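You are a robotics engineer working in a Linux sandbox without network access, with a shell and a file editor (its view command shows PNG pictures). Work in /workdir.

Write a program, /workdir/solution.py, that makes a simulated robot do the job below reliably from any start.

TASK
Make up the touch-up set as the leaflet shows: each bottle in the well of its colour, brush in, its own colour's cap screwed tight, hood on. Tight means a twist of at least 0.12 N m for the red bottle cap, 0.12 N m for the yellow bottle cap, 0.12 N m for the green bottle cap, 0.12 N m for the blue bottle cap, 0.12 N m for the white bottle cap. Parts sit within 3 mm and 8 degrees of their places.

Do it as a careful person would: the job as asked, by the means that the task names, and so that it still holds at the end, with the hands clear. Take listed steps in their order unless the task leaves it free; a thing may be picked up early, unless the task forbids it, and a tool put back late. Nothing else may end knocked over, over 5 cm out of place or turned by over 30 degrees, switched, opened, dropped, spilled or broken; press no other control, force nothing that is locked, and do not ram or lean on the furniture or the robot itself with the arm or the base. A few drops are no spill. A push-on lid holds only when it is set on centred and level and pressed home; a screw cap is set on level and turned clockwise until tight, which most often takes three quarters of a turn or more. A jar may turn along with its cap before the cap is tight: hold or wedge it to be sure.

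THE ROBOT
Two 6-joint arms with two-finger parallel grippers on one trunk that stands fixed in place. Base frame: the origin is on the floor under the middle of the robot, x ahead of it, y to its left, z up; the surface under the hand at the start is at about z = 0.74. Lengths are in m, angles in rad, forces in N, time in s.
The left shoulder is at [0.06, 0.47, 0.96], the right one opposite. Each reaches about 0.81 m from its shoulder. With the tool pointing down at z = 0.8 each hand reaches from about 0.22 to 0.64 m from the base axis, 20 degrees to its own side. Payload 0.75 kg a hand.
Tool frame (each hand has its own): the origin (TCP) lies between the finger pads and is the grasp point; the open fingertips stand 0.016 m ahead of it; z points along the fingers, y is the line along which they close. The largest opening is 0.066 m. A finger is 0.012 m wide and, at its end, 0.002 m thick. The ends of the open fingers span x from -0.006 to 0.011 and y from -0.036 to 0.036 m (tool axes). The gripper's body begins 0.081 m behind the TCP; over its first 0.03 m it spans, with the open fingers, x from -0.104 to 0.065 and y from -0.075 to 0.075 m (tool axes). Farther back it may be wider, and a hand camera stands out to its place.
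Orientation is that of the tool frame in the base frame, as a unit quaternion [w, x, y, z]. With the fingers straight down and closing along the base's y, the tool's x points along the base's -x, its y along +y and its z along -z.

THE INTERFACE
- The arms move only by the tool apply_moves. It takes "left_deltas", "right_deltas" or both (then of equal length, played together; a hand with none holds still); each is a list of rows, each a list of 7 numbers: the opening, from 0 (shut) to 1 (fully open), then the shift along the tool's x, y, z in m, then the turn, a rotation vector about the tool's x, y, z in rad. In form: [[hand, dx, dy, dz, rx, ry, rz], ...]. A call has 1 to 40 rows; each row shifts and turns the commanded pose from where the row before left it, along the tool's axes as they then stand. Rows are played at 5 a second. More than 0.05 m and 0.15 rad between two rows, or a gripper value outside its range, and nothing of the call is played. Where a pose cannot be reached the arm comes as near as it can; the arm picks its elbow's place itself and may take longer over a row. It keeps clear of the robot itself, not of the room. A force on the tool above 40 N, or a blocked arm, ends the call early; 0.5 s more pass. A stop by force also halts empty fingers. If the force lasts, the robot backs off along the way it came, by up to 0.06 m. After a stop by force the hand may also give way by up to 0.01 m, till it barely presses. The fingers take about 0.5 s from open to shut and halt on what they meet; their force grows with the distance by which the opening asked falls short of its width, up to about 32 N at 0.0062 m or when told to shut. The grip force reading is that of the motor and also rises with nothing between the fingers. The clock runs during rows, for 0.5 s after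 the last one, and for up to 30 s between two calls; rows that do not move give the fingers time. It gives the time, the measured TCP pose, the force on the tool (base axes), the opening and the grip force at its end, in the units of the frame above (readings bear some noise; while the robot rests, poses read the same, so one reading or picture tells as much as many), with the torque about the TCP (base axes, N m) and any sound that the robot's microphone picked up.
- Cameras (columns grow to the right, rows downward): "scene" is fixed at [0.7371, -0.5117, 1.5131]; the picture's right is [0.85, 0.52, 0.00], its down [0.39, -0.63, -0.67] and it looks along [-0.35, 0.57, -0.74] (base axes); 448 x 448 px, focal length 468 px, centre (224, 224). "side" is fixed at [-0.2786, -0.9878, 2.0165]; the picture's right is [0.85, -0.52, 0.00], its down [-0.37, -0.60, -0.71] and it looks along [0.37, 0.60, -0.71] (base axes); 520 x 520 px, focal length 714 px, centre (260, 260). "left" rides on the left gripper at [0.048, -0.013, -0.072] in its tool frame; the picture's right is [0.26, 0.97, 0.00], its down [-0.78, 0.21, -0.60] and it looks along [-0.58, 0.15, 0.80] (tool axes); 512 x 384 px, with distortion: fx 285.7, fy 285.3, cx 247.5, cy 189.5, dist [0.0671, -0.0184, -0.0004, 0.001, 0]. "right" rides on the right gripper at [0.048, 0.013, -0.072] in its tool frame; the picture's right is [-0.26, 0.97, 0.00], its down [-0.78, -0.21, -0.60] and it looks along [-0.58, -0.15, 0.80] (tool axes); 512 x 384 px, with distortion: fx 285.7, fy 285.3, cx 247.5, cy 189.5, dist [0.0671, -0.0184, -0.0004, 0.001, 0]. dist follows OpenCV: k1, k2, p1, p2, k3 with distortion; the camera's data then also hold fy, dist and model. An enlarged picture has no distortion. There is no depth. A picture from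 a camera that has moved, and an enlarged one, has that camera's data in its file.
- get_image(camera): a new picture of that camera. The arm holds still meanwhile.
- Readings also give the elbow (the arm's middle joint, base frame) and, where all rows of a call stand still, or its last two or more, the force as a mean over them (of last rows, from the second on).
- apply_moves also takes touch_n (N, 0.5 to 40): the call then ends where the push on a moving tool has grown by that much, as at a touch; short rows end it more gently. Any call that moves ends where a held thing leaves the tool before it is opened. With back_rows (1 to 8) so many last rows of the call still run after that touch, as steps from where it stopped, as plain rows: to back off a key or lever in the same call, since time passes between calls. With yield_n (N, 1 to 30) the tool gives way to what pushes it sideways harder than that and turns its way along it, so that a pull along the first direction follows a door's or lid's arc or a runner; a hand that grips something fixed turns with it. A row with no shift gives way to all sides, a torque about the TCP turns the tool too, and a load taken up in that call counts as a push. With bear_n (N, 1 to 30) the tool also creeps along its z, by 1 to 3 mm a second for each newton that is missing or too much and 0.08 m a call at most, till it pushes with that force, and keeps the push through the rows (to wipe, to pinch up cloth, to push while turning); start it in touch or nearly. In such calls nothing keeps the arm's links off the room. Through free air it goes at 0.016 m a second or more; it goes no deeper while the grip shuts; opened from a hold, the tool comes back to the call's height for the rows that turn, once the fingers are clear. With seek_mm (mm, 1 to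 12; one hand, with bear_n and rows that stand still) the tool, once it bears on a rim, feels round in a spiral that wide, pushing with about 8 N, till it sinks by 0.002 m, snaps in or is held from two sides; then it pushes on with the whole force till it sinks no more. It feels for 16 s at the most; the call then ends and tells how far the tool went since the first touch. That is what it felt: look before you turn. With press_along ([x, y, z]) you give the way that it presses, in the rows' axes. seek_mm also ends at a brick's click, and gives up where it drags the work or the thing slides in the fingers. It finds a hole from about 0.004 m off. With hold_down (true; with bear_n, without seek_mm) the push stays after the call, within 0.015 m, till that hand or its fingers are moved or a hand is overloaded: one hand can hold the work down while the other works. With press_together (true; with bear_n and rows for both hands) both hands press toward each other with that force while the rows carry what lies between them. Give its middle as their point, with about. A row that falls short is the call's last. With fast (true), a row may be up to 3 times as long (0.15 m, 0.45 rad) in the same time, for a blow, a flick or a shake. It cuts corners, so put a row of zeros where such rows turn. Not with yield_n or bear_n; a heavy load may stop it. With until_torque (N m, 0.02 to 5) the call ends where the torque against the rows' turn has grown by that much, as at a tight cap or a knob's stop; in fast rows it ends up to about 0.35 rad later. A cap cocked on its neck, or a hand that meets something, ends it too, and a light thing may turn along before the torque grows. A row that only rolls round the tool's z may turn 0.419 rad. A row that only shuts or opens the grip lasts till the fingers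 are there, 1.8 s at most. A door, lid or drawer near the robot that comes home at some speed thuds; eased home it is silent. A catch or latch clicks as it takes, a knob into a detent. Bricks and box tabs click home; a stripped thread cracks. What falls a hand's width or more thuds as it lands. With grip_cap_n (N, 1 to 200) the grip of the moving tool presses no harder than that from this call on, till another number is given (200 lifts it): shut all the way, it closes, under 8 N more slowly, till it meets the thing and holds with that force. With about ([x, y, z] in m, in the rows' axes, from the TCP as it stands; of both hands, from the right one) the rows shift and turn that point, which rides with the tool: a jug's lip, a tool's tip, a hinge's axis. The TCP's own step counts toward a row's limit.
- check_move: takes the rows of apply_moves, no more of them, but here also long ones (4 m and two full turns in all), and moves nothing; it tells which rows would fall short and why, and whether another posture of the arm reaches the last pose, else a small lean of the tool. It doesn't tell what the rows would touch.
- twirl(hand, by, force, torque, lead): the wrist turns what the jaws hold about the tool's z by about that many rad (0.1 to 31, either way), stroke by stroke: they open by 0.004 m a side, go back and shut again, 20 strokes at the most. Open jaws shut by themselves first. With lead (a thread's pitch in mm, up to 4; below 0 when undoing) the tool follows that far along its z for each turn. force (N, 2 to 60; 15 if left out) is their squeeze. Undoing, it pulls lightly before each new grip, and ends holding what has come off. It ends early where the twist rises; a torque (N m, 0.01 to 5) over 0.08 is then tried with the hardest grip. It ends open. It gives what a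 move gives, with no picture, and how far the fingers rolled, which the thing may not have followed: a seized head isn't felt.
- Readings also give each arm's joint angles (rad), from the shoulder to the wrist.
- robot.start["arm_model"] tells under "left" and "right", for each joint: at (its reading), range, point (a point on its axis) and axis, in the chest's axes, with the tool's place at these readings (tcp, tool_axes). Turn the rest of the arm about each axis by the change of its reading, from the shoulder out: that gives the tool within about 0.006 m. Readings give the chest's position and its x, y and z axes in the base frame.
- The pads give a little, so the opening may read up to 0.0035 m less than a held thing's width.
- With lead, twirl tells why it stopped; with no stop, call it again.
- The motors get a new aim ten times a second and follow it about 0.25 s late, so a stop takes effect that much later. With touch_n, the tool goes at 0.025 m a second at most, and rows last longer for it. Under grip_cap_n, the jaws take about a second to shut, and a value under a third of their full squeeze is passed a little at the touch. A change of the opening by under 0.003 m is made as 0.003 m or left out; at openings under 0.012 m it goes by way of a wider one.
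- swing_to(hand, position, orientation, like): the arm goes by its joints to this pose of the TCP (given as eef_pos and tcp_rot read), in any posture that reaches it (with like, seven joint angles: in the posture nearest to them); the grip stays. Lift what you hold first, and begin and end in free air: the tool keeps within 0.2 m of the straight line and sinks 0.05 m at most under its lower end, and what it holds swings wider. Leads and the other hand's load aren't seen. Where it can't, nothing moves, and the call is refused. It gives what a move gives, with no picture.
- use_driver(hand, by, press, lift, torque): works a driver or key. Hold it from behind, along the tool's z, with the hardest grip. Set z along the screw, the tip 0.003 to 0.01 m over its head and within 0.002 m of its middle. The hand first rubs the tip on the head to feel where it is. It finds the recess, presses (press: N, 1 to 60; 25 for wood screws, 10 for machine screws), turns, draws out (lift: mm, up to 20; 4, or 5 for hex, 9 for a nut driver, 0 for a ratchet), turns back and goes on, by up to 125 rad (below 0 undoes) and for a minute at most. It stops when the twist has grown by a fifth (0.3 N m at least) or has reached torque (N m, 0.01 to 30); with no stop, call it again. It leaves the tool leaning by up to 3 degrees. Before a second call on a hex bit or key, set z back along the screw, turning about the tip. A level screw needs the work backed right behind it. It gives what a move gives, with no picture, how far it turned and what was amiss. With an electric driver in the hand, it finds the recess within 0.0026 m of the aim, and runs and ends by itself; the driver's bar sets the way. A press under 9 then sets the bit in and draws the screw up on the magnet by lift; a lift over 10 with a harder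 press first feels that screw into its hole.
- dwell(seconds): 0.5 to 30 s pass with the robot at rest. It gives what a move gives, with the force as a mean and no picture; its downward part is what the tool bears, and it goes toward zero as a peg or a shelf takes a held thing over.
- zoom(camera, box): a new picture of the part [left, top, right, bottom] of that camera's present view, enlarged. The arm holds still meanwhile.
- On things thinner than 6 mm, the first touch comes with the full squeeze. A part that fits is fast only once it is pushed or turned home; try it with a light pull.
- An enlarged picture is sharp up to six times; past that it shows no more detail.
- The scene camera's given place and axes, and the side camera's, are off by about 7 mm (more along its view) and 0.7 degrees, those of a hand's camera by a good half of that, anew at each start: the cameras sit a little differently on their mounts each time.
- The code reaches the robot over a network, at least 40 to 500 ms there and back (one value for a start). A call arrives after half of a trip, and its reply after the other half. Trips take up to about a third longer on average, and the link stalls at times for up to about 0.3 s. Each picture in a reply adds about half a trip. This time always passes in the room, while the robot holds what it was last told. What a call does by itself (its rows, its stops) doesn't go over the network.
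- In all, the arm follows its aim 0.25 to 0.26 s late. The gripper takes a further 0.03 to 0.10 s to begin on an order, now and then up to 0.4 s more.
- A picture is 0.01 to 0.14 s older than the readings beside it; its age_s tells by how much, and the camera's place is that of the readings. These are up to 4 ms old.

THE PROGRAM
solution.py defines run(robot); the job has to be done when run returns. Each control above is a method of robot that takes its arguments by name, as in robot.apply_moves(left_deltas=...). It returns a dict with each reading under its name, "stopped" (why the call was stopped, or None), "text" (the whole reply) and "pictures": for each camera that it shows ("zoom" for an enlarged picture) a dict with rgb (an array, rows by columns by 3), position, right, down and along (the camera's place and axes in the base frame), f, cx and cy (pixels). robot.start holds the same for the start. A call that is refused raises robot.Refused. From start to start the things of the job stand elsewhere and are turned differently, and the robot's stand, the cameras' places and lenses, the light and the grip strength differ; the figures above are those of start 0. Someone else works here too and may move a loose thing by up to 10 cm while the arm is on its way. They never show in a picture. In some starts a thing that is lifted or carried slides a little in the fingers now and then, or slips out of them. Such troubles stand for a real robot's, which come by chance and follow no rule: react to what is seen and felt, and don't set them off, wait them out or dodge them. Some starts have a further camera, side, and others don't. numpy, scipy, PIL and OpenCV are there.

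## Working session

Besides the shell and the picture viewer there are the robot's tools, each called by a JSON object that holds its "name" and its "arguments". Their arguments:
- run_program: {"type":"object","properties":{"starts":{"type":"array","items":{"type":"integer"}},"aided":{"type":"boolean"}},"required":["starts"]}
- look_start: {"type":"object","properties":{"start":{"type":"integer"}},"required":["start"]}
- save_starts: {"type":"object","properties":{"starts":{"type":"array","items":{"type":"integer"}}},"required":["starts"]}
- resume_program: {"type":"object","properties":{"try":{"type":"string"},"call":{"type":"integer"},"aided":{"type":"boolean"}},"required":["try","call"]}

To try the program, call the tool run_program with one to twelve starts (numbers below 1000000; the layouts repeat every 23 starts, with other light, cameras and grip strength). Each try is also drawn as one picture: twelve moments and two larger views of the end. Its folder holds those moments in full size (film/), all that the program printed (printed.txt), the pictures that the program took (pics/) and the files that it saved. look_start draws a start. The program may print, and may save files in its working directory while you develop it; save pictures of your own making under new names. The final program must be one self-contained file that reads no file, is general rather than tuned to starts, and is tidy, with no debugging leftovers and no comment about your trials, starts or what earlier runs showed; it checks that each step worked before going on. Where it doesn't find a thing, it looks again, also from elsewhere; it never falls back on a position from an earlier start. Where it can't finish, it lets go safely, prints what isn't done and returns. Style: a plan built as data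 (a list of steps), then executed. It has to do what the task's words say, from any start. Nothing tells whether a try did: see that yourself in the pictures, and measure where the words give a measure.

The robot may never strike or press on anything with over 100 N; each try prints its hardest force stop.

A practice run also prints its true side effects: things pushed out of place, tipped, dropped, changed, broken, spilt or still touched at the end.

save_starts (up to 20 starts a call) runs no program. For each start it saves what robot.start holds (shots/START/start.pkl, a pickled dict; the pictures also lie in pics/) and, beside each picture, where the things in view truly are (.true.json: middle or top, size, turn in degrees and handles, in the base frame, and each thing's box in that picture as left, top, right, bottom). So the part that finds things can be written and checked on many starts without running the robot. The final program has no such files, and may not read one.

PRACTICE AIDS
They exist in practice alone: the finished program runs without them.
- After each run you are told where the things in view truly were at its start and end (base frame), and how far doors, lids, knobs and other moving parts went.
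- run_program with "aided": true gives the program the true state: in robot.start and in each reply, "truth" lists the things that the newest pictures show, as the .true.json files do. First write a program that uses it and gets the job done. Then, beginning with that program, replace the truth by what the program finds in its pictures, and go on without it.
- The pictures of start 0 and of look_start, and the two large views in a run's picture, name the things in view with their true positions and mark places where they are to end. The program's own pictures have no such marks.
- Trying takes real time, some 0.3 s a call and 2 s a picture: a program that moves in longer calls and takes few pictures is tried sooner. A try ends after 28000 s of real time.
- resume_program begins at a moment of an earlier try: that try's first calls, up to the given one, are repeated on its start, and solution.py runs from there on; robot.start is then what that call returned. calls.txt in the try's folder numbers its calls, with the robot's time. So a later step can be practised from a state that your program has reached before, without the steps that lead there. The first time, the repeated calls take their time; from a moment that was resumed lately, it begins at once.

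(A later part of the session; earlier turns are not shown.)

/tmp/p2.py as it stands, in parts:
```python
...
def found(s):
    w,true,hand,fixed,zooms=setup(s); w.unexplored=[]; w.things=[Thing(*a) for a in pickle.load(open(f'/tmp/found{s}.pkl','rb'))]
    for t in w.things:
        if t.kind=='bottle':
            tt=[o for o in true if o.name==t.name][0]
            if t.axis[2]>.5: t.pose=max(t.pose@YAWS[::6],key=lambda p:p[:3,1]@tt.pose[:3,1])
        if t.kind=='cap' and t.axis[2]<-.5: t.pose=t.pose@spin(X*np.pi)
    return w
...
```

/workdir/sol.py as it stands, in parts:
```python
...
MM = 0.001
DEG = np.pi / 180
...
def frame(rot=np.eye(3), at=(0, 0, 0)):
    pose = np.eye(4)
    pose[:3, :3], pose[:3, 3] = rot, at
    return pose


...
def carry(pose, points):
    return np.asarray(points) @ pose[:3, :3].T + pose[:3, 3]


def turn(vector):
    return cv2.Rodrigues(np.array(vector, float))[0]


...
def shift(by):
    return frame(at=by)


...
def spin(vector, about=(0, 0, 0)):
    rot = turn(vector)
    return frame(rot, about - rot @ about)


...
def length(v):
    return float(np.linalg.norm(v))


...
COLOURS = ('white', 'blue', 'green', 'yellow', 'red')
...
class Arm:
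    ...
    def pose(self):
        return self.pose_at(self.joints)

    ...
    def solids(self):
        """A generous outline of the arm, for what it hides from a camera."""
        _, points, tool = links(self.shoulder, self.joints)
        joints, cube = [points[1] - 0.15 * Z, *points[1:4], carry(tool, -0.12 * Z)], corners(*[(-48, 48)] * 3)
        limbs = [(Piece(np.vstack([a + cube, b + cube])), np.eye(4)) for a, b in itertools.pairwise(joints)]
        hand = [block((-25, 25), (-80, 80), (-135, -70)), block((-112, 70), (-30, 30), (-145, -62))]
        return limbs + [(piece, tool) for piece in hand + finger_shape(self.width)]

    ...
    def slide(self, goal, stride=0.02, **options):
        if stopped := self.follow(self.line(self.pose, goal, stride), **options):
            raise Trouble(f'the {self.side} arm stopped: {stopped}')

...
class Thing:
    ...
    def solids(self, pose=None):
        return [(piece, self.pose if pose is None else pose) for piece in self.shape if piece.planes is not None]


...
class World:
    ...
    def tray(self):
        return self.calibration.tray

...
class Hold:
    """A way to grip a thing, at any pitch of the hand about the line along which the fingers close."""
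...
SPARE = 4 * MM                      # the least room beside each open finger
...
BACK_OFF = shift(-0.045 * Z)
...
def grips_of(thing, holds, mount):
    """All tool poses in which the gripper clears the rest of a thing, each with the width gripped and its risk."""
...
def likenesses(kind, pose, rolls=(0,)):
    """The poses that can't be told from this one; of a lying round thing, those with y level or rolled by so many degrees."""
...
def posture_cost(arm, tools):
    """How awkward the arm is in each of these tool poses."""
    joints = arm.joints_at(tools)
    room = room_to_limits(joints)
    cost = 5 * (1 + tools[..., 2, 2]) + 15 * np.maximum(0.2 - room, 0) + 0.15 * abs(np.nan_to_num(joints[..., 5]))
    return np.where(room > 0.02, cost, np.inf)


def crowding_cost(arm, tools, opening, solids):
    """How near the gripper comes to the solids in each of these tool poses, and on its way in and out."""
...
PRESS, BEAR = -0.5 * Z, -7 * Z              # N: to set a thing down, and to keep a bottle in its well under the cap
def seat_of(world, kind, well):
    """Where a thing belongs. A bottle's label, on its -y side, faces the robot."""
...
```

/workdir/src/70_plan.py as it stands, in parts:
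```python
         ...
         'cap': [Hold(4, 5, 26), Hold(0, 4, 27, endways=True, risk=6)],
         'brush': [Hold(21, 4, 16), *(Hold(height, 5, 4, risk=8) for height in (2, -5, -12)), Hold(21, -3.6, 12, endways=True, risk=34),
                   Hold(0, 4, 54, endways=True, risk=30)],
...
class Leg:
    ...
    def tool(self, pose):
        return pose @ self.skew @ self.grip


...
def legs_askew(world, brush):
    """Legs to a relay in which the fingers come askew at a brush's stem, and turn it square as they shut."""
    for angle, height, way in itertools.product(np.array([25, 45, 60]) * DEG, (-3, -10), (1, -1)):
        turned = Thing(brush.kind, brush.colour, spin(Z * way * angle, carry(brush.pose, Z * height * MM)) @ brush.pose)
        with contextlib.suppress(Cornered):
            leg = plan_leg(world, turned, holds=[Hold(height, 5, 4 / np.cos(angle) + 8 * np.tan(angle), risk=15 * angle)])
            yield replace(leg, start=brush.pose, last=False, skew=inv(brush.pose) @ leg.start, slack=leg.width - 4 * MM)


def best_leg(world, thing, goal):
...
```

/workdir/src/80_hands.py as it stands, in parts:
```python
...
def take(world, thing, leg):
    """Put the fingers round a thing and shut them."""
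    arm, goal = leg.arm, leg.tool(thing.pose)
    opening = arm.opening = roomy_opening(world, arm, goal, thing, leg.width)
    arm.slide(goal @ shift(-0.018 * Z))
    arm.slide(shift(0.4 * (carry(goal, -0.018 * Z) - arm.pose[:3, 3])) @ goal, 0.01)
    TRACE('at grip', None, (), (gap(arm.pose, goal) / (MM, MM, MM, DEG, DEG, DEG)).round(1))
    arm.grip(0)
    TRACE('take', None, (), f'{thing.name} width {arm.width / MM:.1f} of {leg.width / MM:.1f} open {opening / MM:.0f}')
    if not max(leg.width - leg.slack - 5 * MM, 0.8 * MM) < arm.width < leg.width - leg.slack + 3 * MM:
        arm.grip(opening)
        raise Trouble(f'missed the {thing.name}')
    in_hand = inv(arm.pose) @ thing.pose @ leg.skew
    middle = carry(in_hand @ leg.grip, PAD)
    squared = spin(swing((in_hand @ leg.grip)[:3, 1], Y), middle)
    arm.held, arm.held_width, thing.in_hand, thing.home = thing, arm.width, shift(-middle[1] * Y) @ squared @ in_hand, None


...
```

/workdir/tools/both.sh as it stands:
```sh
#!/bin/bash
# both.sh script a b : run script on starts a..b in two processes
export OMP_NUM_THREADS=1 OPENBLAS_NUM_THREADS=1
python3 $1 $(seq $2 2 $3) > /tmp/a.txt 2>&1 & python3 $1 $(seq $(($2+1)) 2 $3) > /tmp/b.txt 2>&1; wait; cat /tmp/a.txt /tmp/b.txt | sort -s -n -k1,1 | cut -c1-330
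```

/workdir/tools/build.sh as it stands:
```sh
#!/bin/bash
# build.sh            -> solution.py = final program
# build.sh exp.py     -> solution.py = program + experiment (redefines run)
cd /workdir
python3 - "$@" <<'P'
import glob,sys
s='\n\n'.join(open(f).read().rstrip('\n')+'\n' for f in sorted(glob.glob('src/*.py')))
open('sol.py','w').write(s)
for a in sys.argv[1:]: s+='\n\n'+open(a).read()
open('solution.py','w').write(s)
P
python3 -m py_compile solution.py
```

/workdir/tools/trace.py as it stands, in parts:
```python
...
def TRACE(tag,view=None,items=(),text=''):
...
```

```bash
cd /workdir; grep -E "NONE|w12|w54| [0-9]{3}w" /tmp/cn.txt > /tmp/hard.txt; cat > /tmp/cn2.py <<'EOF'
exec(open('/tmp/p2.py').read().split("if __name__")[0])
import re
hard=[l for l in open('/tmp/hard.txt')]
for k in map(int,sys.argv[1:]):
    if k>=len(hard): break
    l=hard[k]; s,x,y,h=map(float,re.findall(r'-?\d+\.?',l)[:4]); s=int(s)
    w=found(s); w.things=[]
    for c in COLOURS: w.things.append(Thing('bottle',c,seat_of(w,'bottle',c),home=c))
    P=w.tray@frame(turn(Z*h*DEG)@turn(Y*82.5*DEG),np.array([x,y,-24.7])*MM)
    b=Thing('brush','white',P); w.things.append(b); r=[]
    for angle,height,way in itertools.product(np.array([25,35,45,60,72])*DEG,(3,-3,-10,-16),(1,-1)):
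        turned = Thing(b.kind, b.colour, spin(Z * way * angle, carry(b.pose, Z * height * MM)) @ b.pose)
        width=4 / np.cos(angle) + 8 * np.tan(angle); hold=Hold(height,5,width,risk=15*angle)
        poses=likenesses('brush',turned.pose,(0,13,-13)); best=np.inf
        try: grips,widths,risks=grips_of(turned,[hold],w.arms['left'].mount)
        except ValueError: continue
        up=poses[:,2,:3]; rows,cols=np.nonzero((abs(up@grips[:,:3,1].T)<.26)&(up@grips[:,:3,2].T<-.42)); tools=poses[rows]@grips[cols]
        for arm in w.arms.values():
            c=posture_cost(arm,tools)+0*posture_cost(arm,tools@BACK_OFF); ok=np.isfinite(c)
            if ok.any(): best=min(best,(c[ok]+crowding_cost(arm,tools[ok],width*MM+2*SPARE,w.solids(b))).min())
        if np.isfinite(best): r.append((best,round(angle/DEG)*way,height))
    print(k,l.strip(),'|',' '.join(f'{c:.0f}@{a}/{h}' for c,a,h in sorted(r)[:6]),flush=True)
EOF
time tools/both.sh /tmp/cn2.py 0 49 2>&1 | grep -v -i -E "warn|posture_cost" | cut -c1-110
```

```text
0 100 [-41.  31.] 104 63w12 | 7@72/3 9@72/-3 11@60/3 84@60/-3 96@45/3
1 100 [-97. -35.] 47 NONE | 87@72/-3 89@72/3
2 101 [-75. -35.] 128 NONE | 
3 101 [-118.   22.] -15 136w4 | 96@25/3
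4 101 [-98. -12.] 34 NONE | 7@72/-3 9@72/3 85@60/-3
5 102 [-129.   28.] -63 136w12 | 6@60/3 8@72/3 9@60/-3 10@45/3 90@35/3 95@25/3
6 102 [-71.  61.] 63 69w12 | 5@-60/3 9@-72/3 74@-45/3 76@-60/-3 98@-35/3 98@-25/3
7 102 [-103.   20.] -31 NONE | 6@-72/3 12@-72/-3 81@-60/3
8 102 [-105.   43.] -121 NONE | 
9 103 [-112.   52.] -108 NONE | 93@-72/3
10 103 [-93.  -6.] -94 135w16 | 
11 103 [-123.  -30.] 58 170w12 | 9@-60/3 91@-45/3 93@-35/3 93@-72/3 96@-25/3 100@-60/-3
12 103 [-70. -54.] 92 66w12 | 96@60/3 101@72/3 106@45/3
13 103 [-90.  42.] 87 137w16 | 
14 103 [-133.   55.] 101 63w12 | 5@72/3 8@60/3 11@72/-3 76@45/3 93@-60/3 93@-72/3
15 103 [-90.   6.] 59 NONE | 
16 104 [-41.  61.] 77 67w12 | 8@-72/-3 10@-72/3 12@-60/3 77@-60/-3 96@-45/3 100@-45/-3
17 104 [-134.  -40.] -89 63w12 | 7@72/3 8@-72/3 12@60/3 77@-60/3 93@45/3 94@-45/3
18 104 [-87. -43.] 95 NONE | 
19 104 [-115.   63.] 21 135w16 | 96@-25/3 103@72/3
20 104 [-90.  68.] -64 NONE | 108@60/3
21 104 [-104.  -40.] -141 101w16 | 10@72/-3 12@72/3 99@60/-3
22 104 [ -88. -121.] 178 64w12 | 4@-72/3 5@-60/-3 5@-72/-3 7@-60/3 9@-45/-3 86@-35/-3
23 105 [-84. -33.] 74 NONE | 
24 105 [-113.   18.] -96 133w12 | 
25 105 [-124.  -75.] 117 68w12 | 8@60/3 78@45/3 82@72/3 93@35/3
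26 105 [-83. -14.] 178 109w16 | 
27 105 [-72.  92.] -96 69w12 | 6@-72/-3 12@-72/3 97@-60/3 98@72/3
28 105 [-101.  -39.] -130 NONE | 99@72/3 103@72/-3
29 105 [-105.   57.] -140 119w16 | 11@72/-3 79@72/3 102@60/-3
30 105 [-84.  45.] -132 NONE | 97@-45/3 105@-35/3
31 105 [-106.   51.] 80 NONE | 
32 105 [-116.   18.] 60 NONE | 92@-60/3
33 105 [-73. 115.] -53 67w12 | 4@72/3 5@72/-3 5@60/3 6@-72/-3 6@45/3 7@-60/-3
34 106 [-116.  -26.] 33 137w16 | 93@-35/3 96@-25/3
35 106 [-115.   13.] -114 141w12 | 93@-60/3 93@-72/3
36 106 [-136.   65.] -69 65w12 | 4@72/3 5@72/-3 5@60/3 6@60/-3 8@45/3 79@35/3
37 106 [-64. -79.] -47 102w16 | 4@45/3 5@35/3 6@45/-3 8@60/3 9@25/3 9@35/-3
38 107 [-44. -87.] 79 65w12 | 103@25/3
39 107 [-133.  -16.] 52 78w12 | 5@-45/3 6@-60/3 6@-45/-3 6@-35/3 7@-60/-3 9@-25/3
40 107 [-132.   51.] 65 68w12 | 5@-60/3 7@-72/3 7@-60/-3 8@-45/3 9@-72/-3 75@-35/3
41 108 [-104.  -83.] 27 NONE | 6@72/3 75@72/-3 89@60/3
42 108 [-126.  -49.] 80 65w12 | 9@-72/3 93@-60/3 96@-45/3 102@72/3
43 108 [-68.  20.] 112 150w12 | 7@72/-3 9@72/3 10@60/-3 73@60/3 100@45/3 107@35/3
44 108 [-110.  -49.] 95 69w12 | 
45 109 [-79. 109.] -90 72w12 | 5@-72/3 5@-60/-3 6@-60/3 7@-45/-3 7@-72/-3 72@-35/-3
46 109 [-107.   32.] 70 NONE | 
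47 109 [-92.  46.] -164 102w16 | 8@72/3 99@72/-3 103@-72/3
48 109 [-136.   50.] -85 63w12 | 6@72/3 8@60/3 9@-72/3 11@72/-3 79@-60/3 84@45/3
real	1m15.699s
user	2m1.405s
sys	0m3.164s
```

```bash
cd /workdir; sed -i 's/w.solids(b))).min/w.solids())).min/; s/(3,-3,-10,-16)/(3,-3,-10,-16,-21)/' /tmp/cn2.py; time tools/both.sh /tmp/cn2.py 0 49 2>&1 | grep -v -i -E "warn|posture_cost" | cut -c1-100
```

```text
0 100 [-41.  31.] 104 63w12 | 87@72/3
1 100 [-97. -35.] 47 NONE | 96@72/3
2 101 [-75. -35.] 128 NONE | 
3 101 [-118.   22.] -15 136w4 | 96@25/3
4 101 [-98. -12.] 34 NONE | 87@72/3
5 102 [-129.   28.] -63 136w12 | 81@72/3 94@35/3 95@25/3
6 102 [-71.  61.] 63 69w12 | 97@-72/3 99@-25/3 104@-35/3
7 102 [-103.   20.] -31 NONE | 81@-72/3
8 102 [-105.   43.] -121 NONE | 
9 103 [-112.   52.] -108 NONE | 
10 103 [-93.  -6.] -94 135w16 | 
11 103 [-123.  -30.] 58 170w12 | 93@-35/3 93@-72/3 96@-25/3
12 103 [-70. -54.] 92 66w12 | 101@72/3
13 103 [-90.  42.] 87 137w16 | 
14 103 [-133.   55.] 101 63w12 | 93@-72/3 96@72/3 102@35/3
15 103 [-90.   6.] 59 NONE | 
16 104 [-41.  61.] 77 67w12 | 81@-72/3 100@-45/-3
17 104 [-134.  -40.] -89 63w12 | 81@72/3 96@-72/3 97@35/3
18 104 [-87. -43.] 95 NONE | 
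19 104 [-115.   63.] 21 135w16 | 96@-25/3 104@72/3
20 104 [-90.  68.] -64 NONE | 
21 104 [-104.  -40.] -141 101w16 | 96@72/3
22 104 [ -88. -121.] 178 64w12 | 81@-72/3 85@-45/-3 86@-35/-3
23 105 [-84. -33.] 74 NONE | 
24 105 [-113.   18.] -96 133w12 | 
25 105 [-124.  -75.] 117 68w12 | 
26 105 [-83. -14.] 178 109w16 | 
27 105 [-72.  92.] -96 69w12 | 82@-72/3
28 105 [-101.  -39.] -130 NONE | 100@72/3
29 105 [-105.   57.] -140 119w16 | 100@72/3
30 105 [-84.  45.] -132 NONE | 105@-35/3
31 105 [-106.   51.] 80 NONE | 
32 105 [-116.   18.] 60 NONE | 
33 105 [-73. 115.] -53 67w12 | 86@72/3 87@-72/3 89@-45/-3 105@25/3
34 106 [-116.  -26.] 33 137w16 | 93@-35/3 96@-25/3
35 106 [-115.   13.] -114 141w12 | 
36 106 [-136.   65.] -69 65w12 | 81@72/3 85@25/3 85@45/-3 91@35/3
37 106 [-64. -79.] -47 102w16 | 87@35/-3 92@25/-3 93@45/-3 93@25/3 99@35/3 101@72/3
38 107 [-44. -87.] 79 65w12 | 105@25/3
39 107 [-133.  -16.] 52 78w12 | 11@-25/3 11@-35/-3 79@-35/3 85@-72/3 85@-45/-3 102@-25/-3
40 107 [-132.   51.] 65 68w12 | 79@-35/3 82@-72/3 93@-25/3 100@-45/-3
41 108 [-104.  -83.] 27 NONE | 81@72/3
42 108 [-126.  -49.] 80 65w12 | 84@-72/3
43 108 [-68.  20.] 112 150w12 | 82@72/3 108@35/3
44 108 [-110.  -49.] 95 69w12 | 
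45 109 [-79. 109.] -90 72w12 | 72@-35/-3 81@-72/3 85@-45/-3 105@-25/-3
46 109 [-107.   32.] 70 NONE | 
47 109 [-92.  46.] -164 102w16 | 81@72/3 104@-72/3
48 109 [-136.   50.] -85 63w12 | 81@72/3 96@-72/3 98@35/3
real	1m26.782s
user	2m29.450s
sys	0m2.655s
```

```bash
cd /workdir; cat > /tmp/cn3.py <<'EOF'
exec(open('/tmp/p2.py').read().split("if __name__")[0])
import re
hard=[l for l in open('/tmp/hard.txt')]
def cost(w,b,turned,hold):
    poses=likenesses('brush',turned.pose,(0,13,-13)); best=np.inf
    try: grips,widths,risks=grips_of(turned,[hold],w.arms['left'].mount)
    except ValueError: return best
    up=poses[:,2,:3]; rows,cols=np.nonzero((abs(up@grips[:,:3,1].T)<.26)&(up@grips[:,:3,2].T<-.42)); tools=poses[rows]@grips[cols]
    for arm in w.arms.values():
        c=posture_cost(arm,tools)+.001*posture_cost(arm,tools@BACK_OFF); ok=np.isfinite(c)
        if ok.any(): best=min(best,(c[ok]+crowding_cost(arm,tools[ok],hold.width*MM+2*SPARE,w.solids(b)+b.solids()*(turned is not b))).min())
    return best
for k in map(int,sys.argv[1:]):
    if k>=len(hard): break
    l=hard[k]; s,x,y,h=map(float,re.findall(r'-?\d+\.?',l)[:4]); s=int(s)
    w=found(s); w.things=[]
    for c in COLOURS: w.things.append(Thing('bottle',c,seat_of(w,'bottle',c),home=c))
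    P=w.tray@frame(turn(Z*h*DEG)@turn(Y*82.5*DEG),np.array([x,y,-24.7])*MM)
    b=Thing('brush','white',P); w.things.append(b); r=[]
    for angle,height,way in itertools.product(np.array([0,25,45,60])*DEG,(-3,-10,-16,-21),(1,-1)):
        if angle==0 and way<0: continue
        turned = Thing(b.kind, b.colour, spin(Z * way * angle, carry(b.pose, Z * height * MM)) @ b.pose) if angle else b
        width=4.8 / np.cos(angle) + 8 * np.tan(angle); best=cost(w,b,turned,Hold(height,5.3+height*.13-1,width))
        if np.isfinite(best): r.append((best,round(angle/DEG)*way,height))
    print(k,l.strip(),'|',' '.join(f'{c:.0f}@{a}/{h}' for c,a,h in sorted(r)[:6]),flush=True)
EOF
time tools/both.sh /tmp/cn3.py 0 49 2>&1 | grep -v -i -E "warn|posture_cost" | cut -c1-90
```

```text
0 100 [-41.  31.] 104 63w12 | 85@0/-3 92@60/-10 94@60/-16 99@0/-10 107@45/-3
1 100 [-97. -35.] 47 NONE | 95@-45/-21 104@45/-3 106@60/-10
2 101 [-75. -35.] 128 NONE | 7@45/-21 9@60/-21 12@45/-16 77@25/-21 81@60/-16 88@0/-16
3 101 [-118.   22.] -15 136w4 | 5@0/-21 5@25/-21 5@0/-16 5@25/-16 6@45/-21 7@0/-10
4 101 [-98. -12.] 34 NONE | 94@-25/-21 95@-45/-21
5 102 [-129.   28.] -63 136w12 | 5@45/-21 6@45/-16 6@60/-21 6@60/-16 8@45/-10 9@25/-21
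6 102 [-71.  61.] 63 69w12 | 84@-60/-16 95@-25/-3 95@-45/-10 95@-45/-16 96@-45/-21 96@-60/
7 102 [-103.   20.] -31 NONE | 10@25/-21 90@25/-16 91@45/-21 95@45/-16 97@0/-21 99@25/-10
8 102 [-105.   43.] -121 NONE | 
9 103 [-112.   52.] -108 NONE | 
10 103 [-93.  -6.] -94 135w16 | 
11 103 [-123.  -30.] 58 170w12 | 5@-45/-21 6@-60/-21 6@-60/-16 7@-45/-16 8@-25/-21 9@-45/-
12 103 [-70. -54.] 92 66w12 | 86@60/-21 86@60/-16 90@60/-10 93@0/-21 94@45/-21 94@45/-10
13 103 [-90.  42.] 87 137w16 | 
14 103 [-133.   55.] 101 63w12 | 86@60/-21 86@60/-16 90@45/-10 94@-60/-10 95@-60/-16 95@45
15 103 [-90.   6.] 59 NONE | 
16 104 [-41.  61.] 77 67w12 | 9@-60/-21 9@-60/-16 10@-45/-21 11@-45/-16 11@-60/-10 79@-25/
17 104 [-134.  -40.] -89 63w12 | 10@60/-21 10@60/-16 11@60/-10 12@0/-3 12@0/-10 12@0/-16
18 104 [-87. -43.] 95 NONE | 
19 104 [-115.   63.] 21 135w16 | 5@-25/-21 6@-25/-16 6@0/-21 6@0/-16 8@-45/-21 9@-25/-10
20 104 [-90.  68.] -64 NONE | 
21 104 [-104.  -40.] -141 101w16 | 101@60/-10
22 104 [ -88. -121.] 178 64w12 | 4@0/-21 5@-25/-16 5@0/-16 5@-25/-21 6@-45/-16 6@-45/-21
23 105 [-84. -33.] 74 NONE | 
24 105 [-113.   18.] -96 133w12 | 
25 105 [-124.  -75.] 117 68w12 | 94@60/-21 95@45/-10 95@45/-16 101@45/-3 101@25/-3
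26 105 [-83. -14.] 178 109w16 | 5@0/-21 10@0/-16 12@25/-21 88@25/-10 97@-45/-16 98@45/-16
27 105 [-72.  92.] -96 69w12 | 6@-45/-21 6@-60/-21 7@-60/-16 8@-25/-21 9@-45/-16 11@-60/-1
28 105 [-101.  -39.] -130 NONE | 
29 105 [-105.   57.] -140 119w16 | 90@60/-10 99@-45/-21
30 105 [-84.  45.] -132 NONE | 5@-45/-21 6@-45/-16 9@-60/-21 10@-45/-10 81@-45/-3 85@-25/-
31 105 [-106.   51.] 80 NONE | 
32 105 [-116.   18.] 60 NONE | 6@-60/-21 7@-60/-16 9@-45/-21 11@-60/-10 73@-45/-16 93@-45/
33 105 [-73. 115.] -53 67w12 | 5@-25/-21 5@-45/-21 6@-45/-16 6@-25/-16 6@-60/-21 6@-60/-16
34 106 [-116.  -26.] 33 137w16 | 5@-25/-21 5@-45/-21 6@-25/-16 7@-45/-16 8@0/-21 9@-25/-10
35 106 [-115.   13.] -114 141w12 | 
36 106 [-136.   65.] -69 65w12 | 5@45/-21 6@45/-16 6@60/-21 6@60/-16 7@0/-21 8@45/-10
37 106 [-64. -79.] -47 102w16 | 11@45/-10 82@25/-3 86@0/-3 87@25/-16 87@25/-10 89@45/-16
38 107 [-44. -87.] 79 65w12 | 95@25/-3 96@45/-10 96@60/-16
39 107 [-133.  -16.] 52 78w12 | 5@-25/-21 5@0/-21 5@-25/-16 5@-45/-21 6@-45/-16 6@-60/-21
40 107 [-132.   51.] 65 68w12 | 5@-45/-21 5@-45/-16 6@-60/-21 6@-60/-16 6@-25/-21 7@-25/-1
41 108 [-104.  -83.] 27 NONE | 10@-25/-21 92@-45/-21 94@-45/-16
42 108 [-126.  -49.] 80 65w12 | 9@-60/-21 11@-60/-16 75@-60/-10 94@-45/-3 94@-45/-21 94@-4
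43 108 [-68.  20.] 112 150w12 | 8@60/-21 8@60/-16 13@60/-10 78@0/-21 83@0/-16 89@0/-10
44 108 [-110.  -49.] 95 69w12 | 
45 109 [-79. 109.] -90 72w12 | 3@0/-21 5@-25/-21 5@0/-16 5@-25/-16 5@-45/-21 5@-45/-16
46 109 [-107.   32.] 70 NONE | 95@-60/-21
47 109 [-92.  46.] -164 102w16 | 8@-25/-21 11@0/-21 13@0/-16 86@-25/-16 94@25/-21 94@0/-10
48 109 [-136.   50.] -85 63w12 | 8@60/-16 8@60/-21 9@0/-21 10@0/-16 11@0/-10 11@60/-10
real	1m10.413s
user	1m47.787s
sys	0m3.788s
```

```bash
cd /workdir; python - <<'EOF'
def sub(path, old, new):
    s=open(path).read(); assert s.count(old)==1,(path,old,s.count(old)); open(path,'w').write(s.replace(old,new))
J='src/90_job.py'; H='src/80_hands.py'; P='src/70_plan.py'
sub(P,'''HOLDS = {'bottle\'''','''def stem_hold(height, skew=0):
    """A grip on a brush's stem, square or so many rad askew; less deep toward the tip, which may lie on the board."""
    return Hold(height, 4.3 + 0.13 * height, 4 / np.cos(skew) + 8 * np.tan(skew), risk=8 + 0.04 * height ** 2 + 15 * skew)


HOLDS = {'bottle\'''')
sub(P,"""[Hold(21, 4, 16), *(Hold(height, 5, 4, risk=8) for height in (2, -5, -12)), Hold(21, -3.6, 12, endways=True, risk=34),""",
"""[Hold(21, 4, 16), *map(stem_hold, (2, -5, -11, -16)), Hold(21, -3.6, 12, endways=True, risk=34),""")
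sub(P,"DEG, (-3, -10), (1, -1)):","DEG, (-3, -10, -16), (1, -1)):")
sub(P,"holds=[Hold(height, 5, 4 / np.cos(angle) + 8 * np.tan(angle), risk=15 * angle)])","holds=[stem_hold(height, angle)])")
sub(H,'''shut them."""
    arm, goal = leg.arm, leg.tool(thing.pose)
''','''shut them. For a thin one they reach deeper, at the risk of touching the board."""
    arm, width = leg.arm, leg.width - leg.slack
    goal = leg.tool(thing.pose) @ shift(Z * 0.0015 * (width < 0.013))
''')
sub(H,'''    arm.slide(shift(0.4 * (carry(goal, -0.018 * Z) - arm.pose[:3, 3])) @ goal, 0.01)
''','''    trim = 0.4 * (carry(goal, -0.018 * Z) - arm.pose[:3, 3])
    arm.slide(shift(trim) @ goal, 0.01)
    if length(miss := goal[:3, 3] - arm.pose[:3, 3]) > 0.0025:
        TRACE('trim grip', None, (), (miss / MM).round(1))
        arm.slide(shift(trim + 0.5 * miss) @ goal, 0.01)
''')
sub(H,"if not max(leg.width - leg.slack - 5 * MM, 0.8 * MM) < arm.width < leg.width - leg.slack + 3 * MM:","if not max(width - 5 * MM, 0.8 * MM) < arm.width < width + 3 * MM:")
EOF
tools/build.sh tools/trace.py
cat > /tmp/cn4.py <<'EOF'
exec(open('/tmp/p2.py').read().split("if __name__")[0])
import re
hard=[l for l in open('/tmp/hard.txt')]
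for k in map(int,sys.argv[1:]):
    if k>=len(hard): break
    l=hard[k]; s,x,y,h=map(float,re.findall(r'-?\d+\.?',l)[:4]); s=int(s)
    w=found(s); w.things=[]; r=[]
    for c in COLOURS: w.things.append(Thing('bottle',c,seat_of(w,'bottle',c),home=c))
    for tilt,z in ((82.5,-24.7),(90,-22)):
        b=Thing('brush','white',w.tray@frame(turn(Z*h*DEG)@turn(Y*tilt*DEG),np.array([x,y,z])*MM)); w.things.append(b); t0=time.time()
        try: leg=best_leg(w,b,seat_of(w,'brush','green')); r.append(f'{leg.cost:.0f}w{leg.width/MM:.0f}')
        except Cornered: r.append('none')
        w.things.remove(b)
    print(k,l.strip(),'|',*r,f'{time.time()-t0:.0f}s',flush=True)
EOF
time tools/both.sh /tmp/cn4.py 0 49 | cut -c1-90 | column -c 200
```

```text
Still running in the background as job /tmp/bash_jobs.1000/950e5f5039b9 (pid 32153).bash: column: command not found
```

```bash
cat /tmp/a.txt /tmp/b.txt | sort -n | cut -d' ' -f1,3- | paste - - | cut -c1-150
```

```text
0 [-41.  31.] 104 63w12 | 63w12 52w4 11s	1 [-97. -35.] 47 NONE | none 50w14 33s
2 [-75. -35.] 128 NONE | 52w14 42w14 29s	3 [-118.   22.] -15 136w4 | 48w4 46w4 19s
4 [-98. -12.] 34 NONE | none 47w8 28s	5 [-129.   28.] -63 136w12 | 42w14 51w4 8s
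6 [-71.  61.] 63 69w12 | 68w12 67w12 21s	7 [-103.   20.] -31 NONE | 125w8 44w8 24s
8 [-105.   43.] -121 NONE | none 162w12 9s	9 [-112.   52.] -108 NONE | none 142w14 12s
10 [-93.  -6.] -94 135w16 | 124w16 125w16 2s	11 [-123.  -30.] 58 170w12 | 44w14 55w4 10s
12 [-70. -54.] 92 66w12 | 67w12 69w54 13s	13 [-90.  42.] 87 137w16 | none 162w12 9s
14 [-133.   55.] 101 63w12 | 63w12 50w4 6s	15 [-90.   6.] 59 NONE | none none 3s
16 [-41.  61.] 77 67w12 | 48w22 47w4 8s	17 [-134.  -40.] -89 63w12 | 50w4 45w4 13s
18 [-87. -43.] 95 NONE | none 172w12 10s	19 [-115.   63.] 21 135w16 | 53w4 48w4 12s
20 [-90.  68.] -64 NONE | none none 2s	21 [-104.  -40.] -141 101w16 | 99w16 99w16 5s
22 [ -88. -121.] 178 64w12 | 52w4 49w4 7s	23 [-84. -33.] 74 NONE | none none 3s
24 [-113.   18.] -96 133w12 | 72w12 138w12 22s	25 [-124.  -75.] 117 68w12 | 68w12 65w12 37s
26 [-83. -14.] 178 109w16 | 57w4 46w4 10s	27 [-72.  92.] -96 69w12 | 48w22 55w4 10s
28 [-101.  -39.] -130 NONE | none 170w12 11s	29 [-105.   57.] -140 119w16 | 119w16 120w16 7s
30 [-84.  45.] -132 NONE | 45w14 45w8 21s	31 [-106.   51.] 80 NONE | none 139w14 13s
32 [-116.   18.] 60 NONE | 48w22 47w8 28s	33 [-73. 115.] -53 67w12 | 39w8 50w4 8s
34 [-116.  -26.] 33 137w16 | 39w8 51w4 13s	35 [-115.   13.] -114 141w12 | 140w12 71w12 32s
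36 [-136.   65.] -69 65w12 | 50w4 44w4 9s	37 [-64. -79.] -47 102w16 | 47w14 36w8 20s
38 [-44. -87.] 79 65w12 | 65w12 47w4 8s	39 [-133.  -16.] 52 78w12 | 48w4 43w4 8s
40 [-132.   51.] 65 68w12 | 54w4 45w4 4s	41 [-104.  -83.] 27 NONE | 135w14 49w8 23s
42 [-126.  -49.] 80 65w12 | 55w22 46w14 29s	43 [-68.  20.] 112 150w12 | 50w22 56w4 12s
44 [-110.  -49.] 95 69w12 | 69w12 68w12 14s	45 [-79. 109.] -90 72w12 | 49w4 46w4 9s
46 [-107.   32.] 70 NONE | none 54w22 17s	47 [-92.  46.] -164 102w16 | 60w4 57w4 7s
48 [-136.   50.] -85 63w12 | 49w4 43w4 8s	
```

```bash
cd /workdir; rm -rf /tmp/src_042; cp -r src /tmp/src_042
tools/build.sh tools/trace.py; df -h /workdir | tail -1
```

```text
/dev/vda        252G  9.4G   72G  12% /
```

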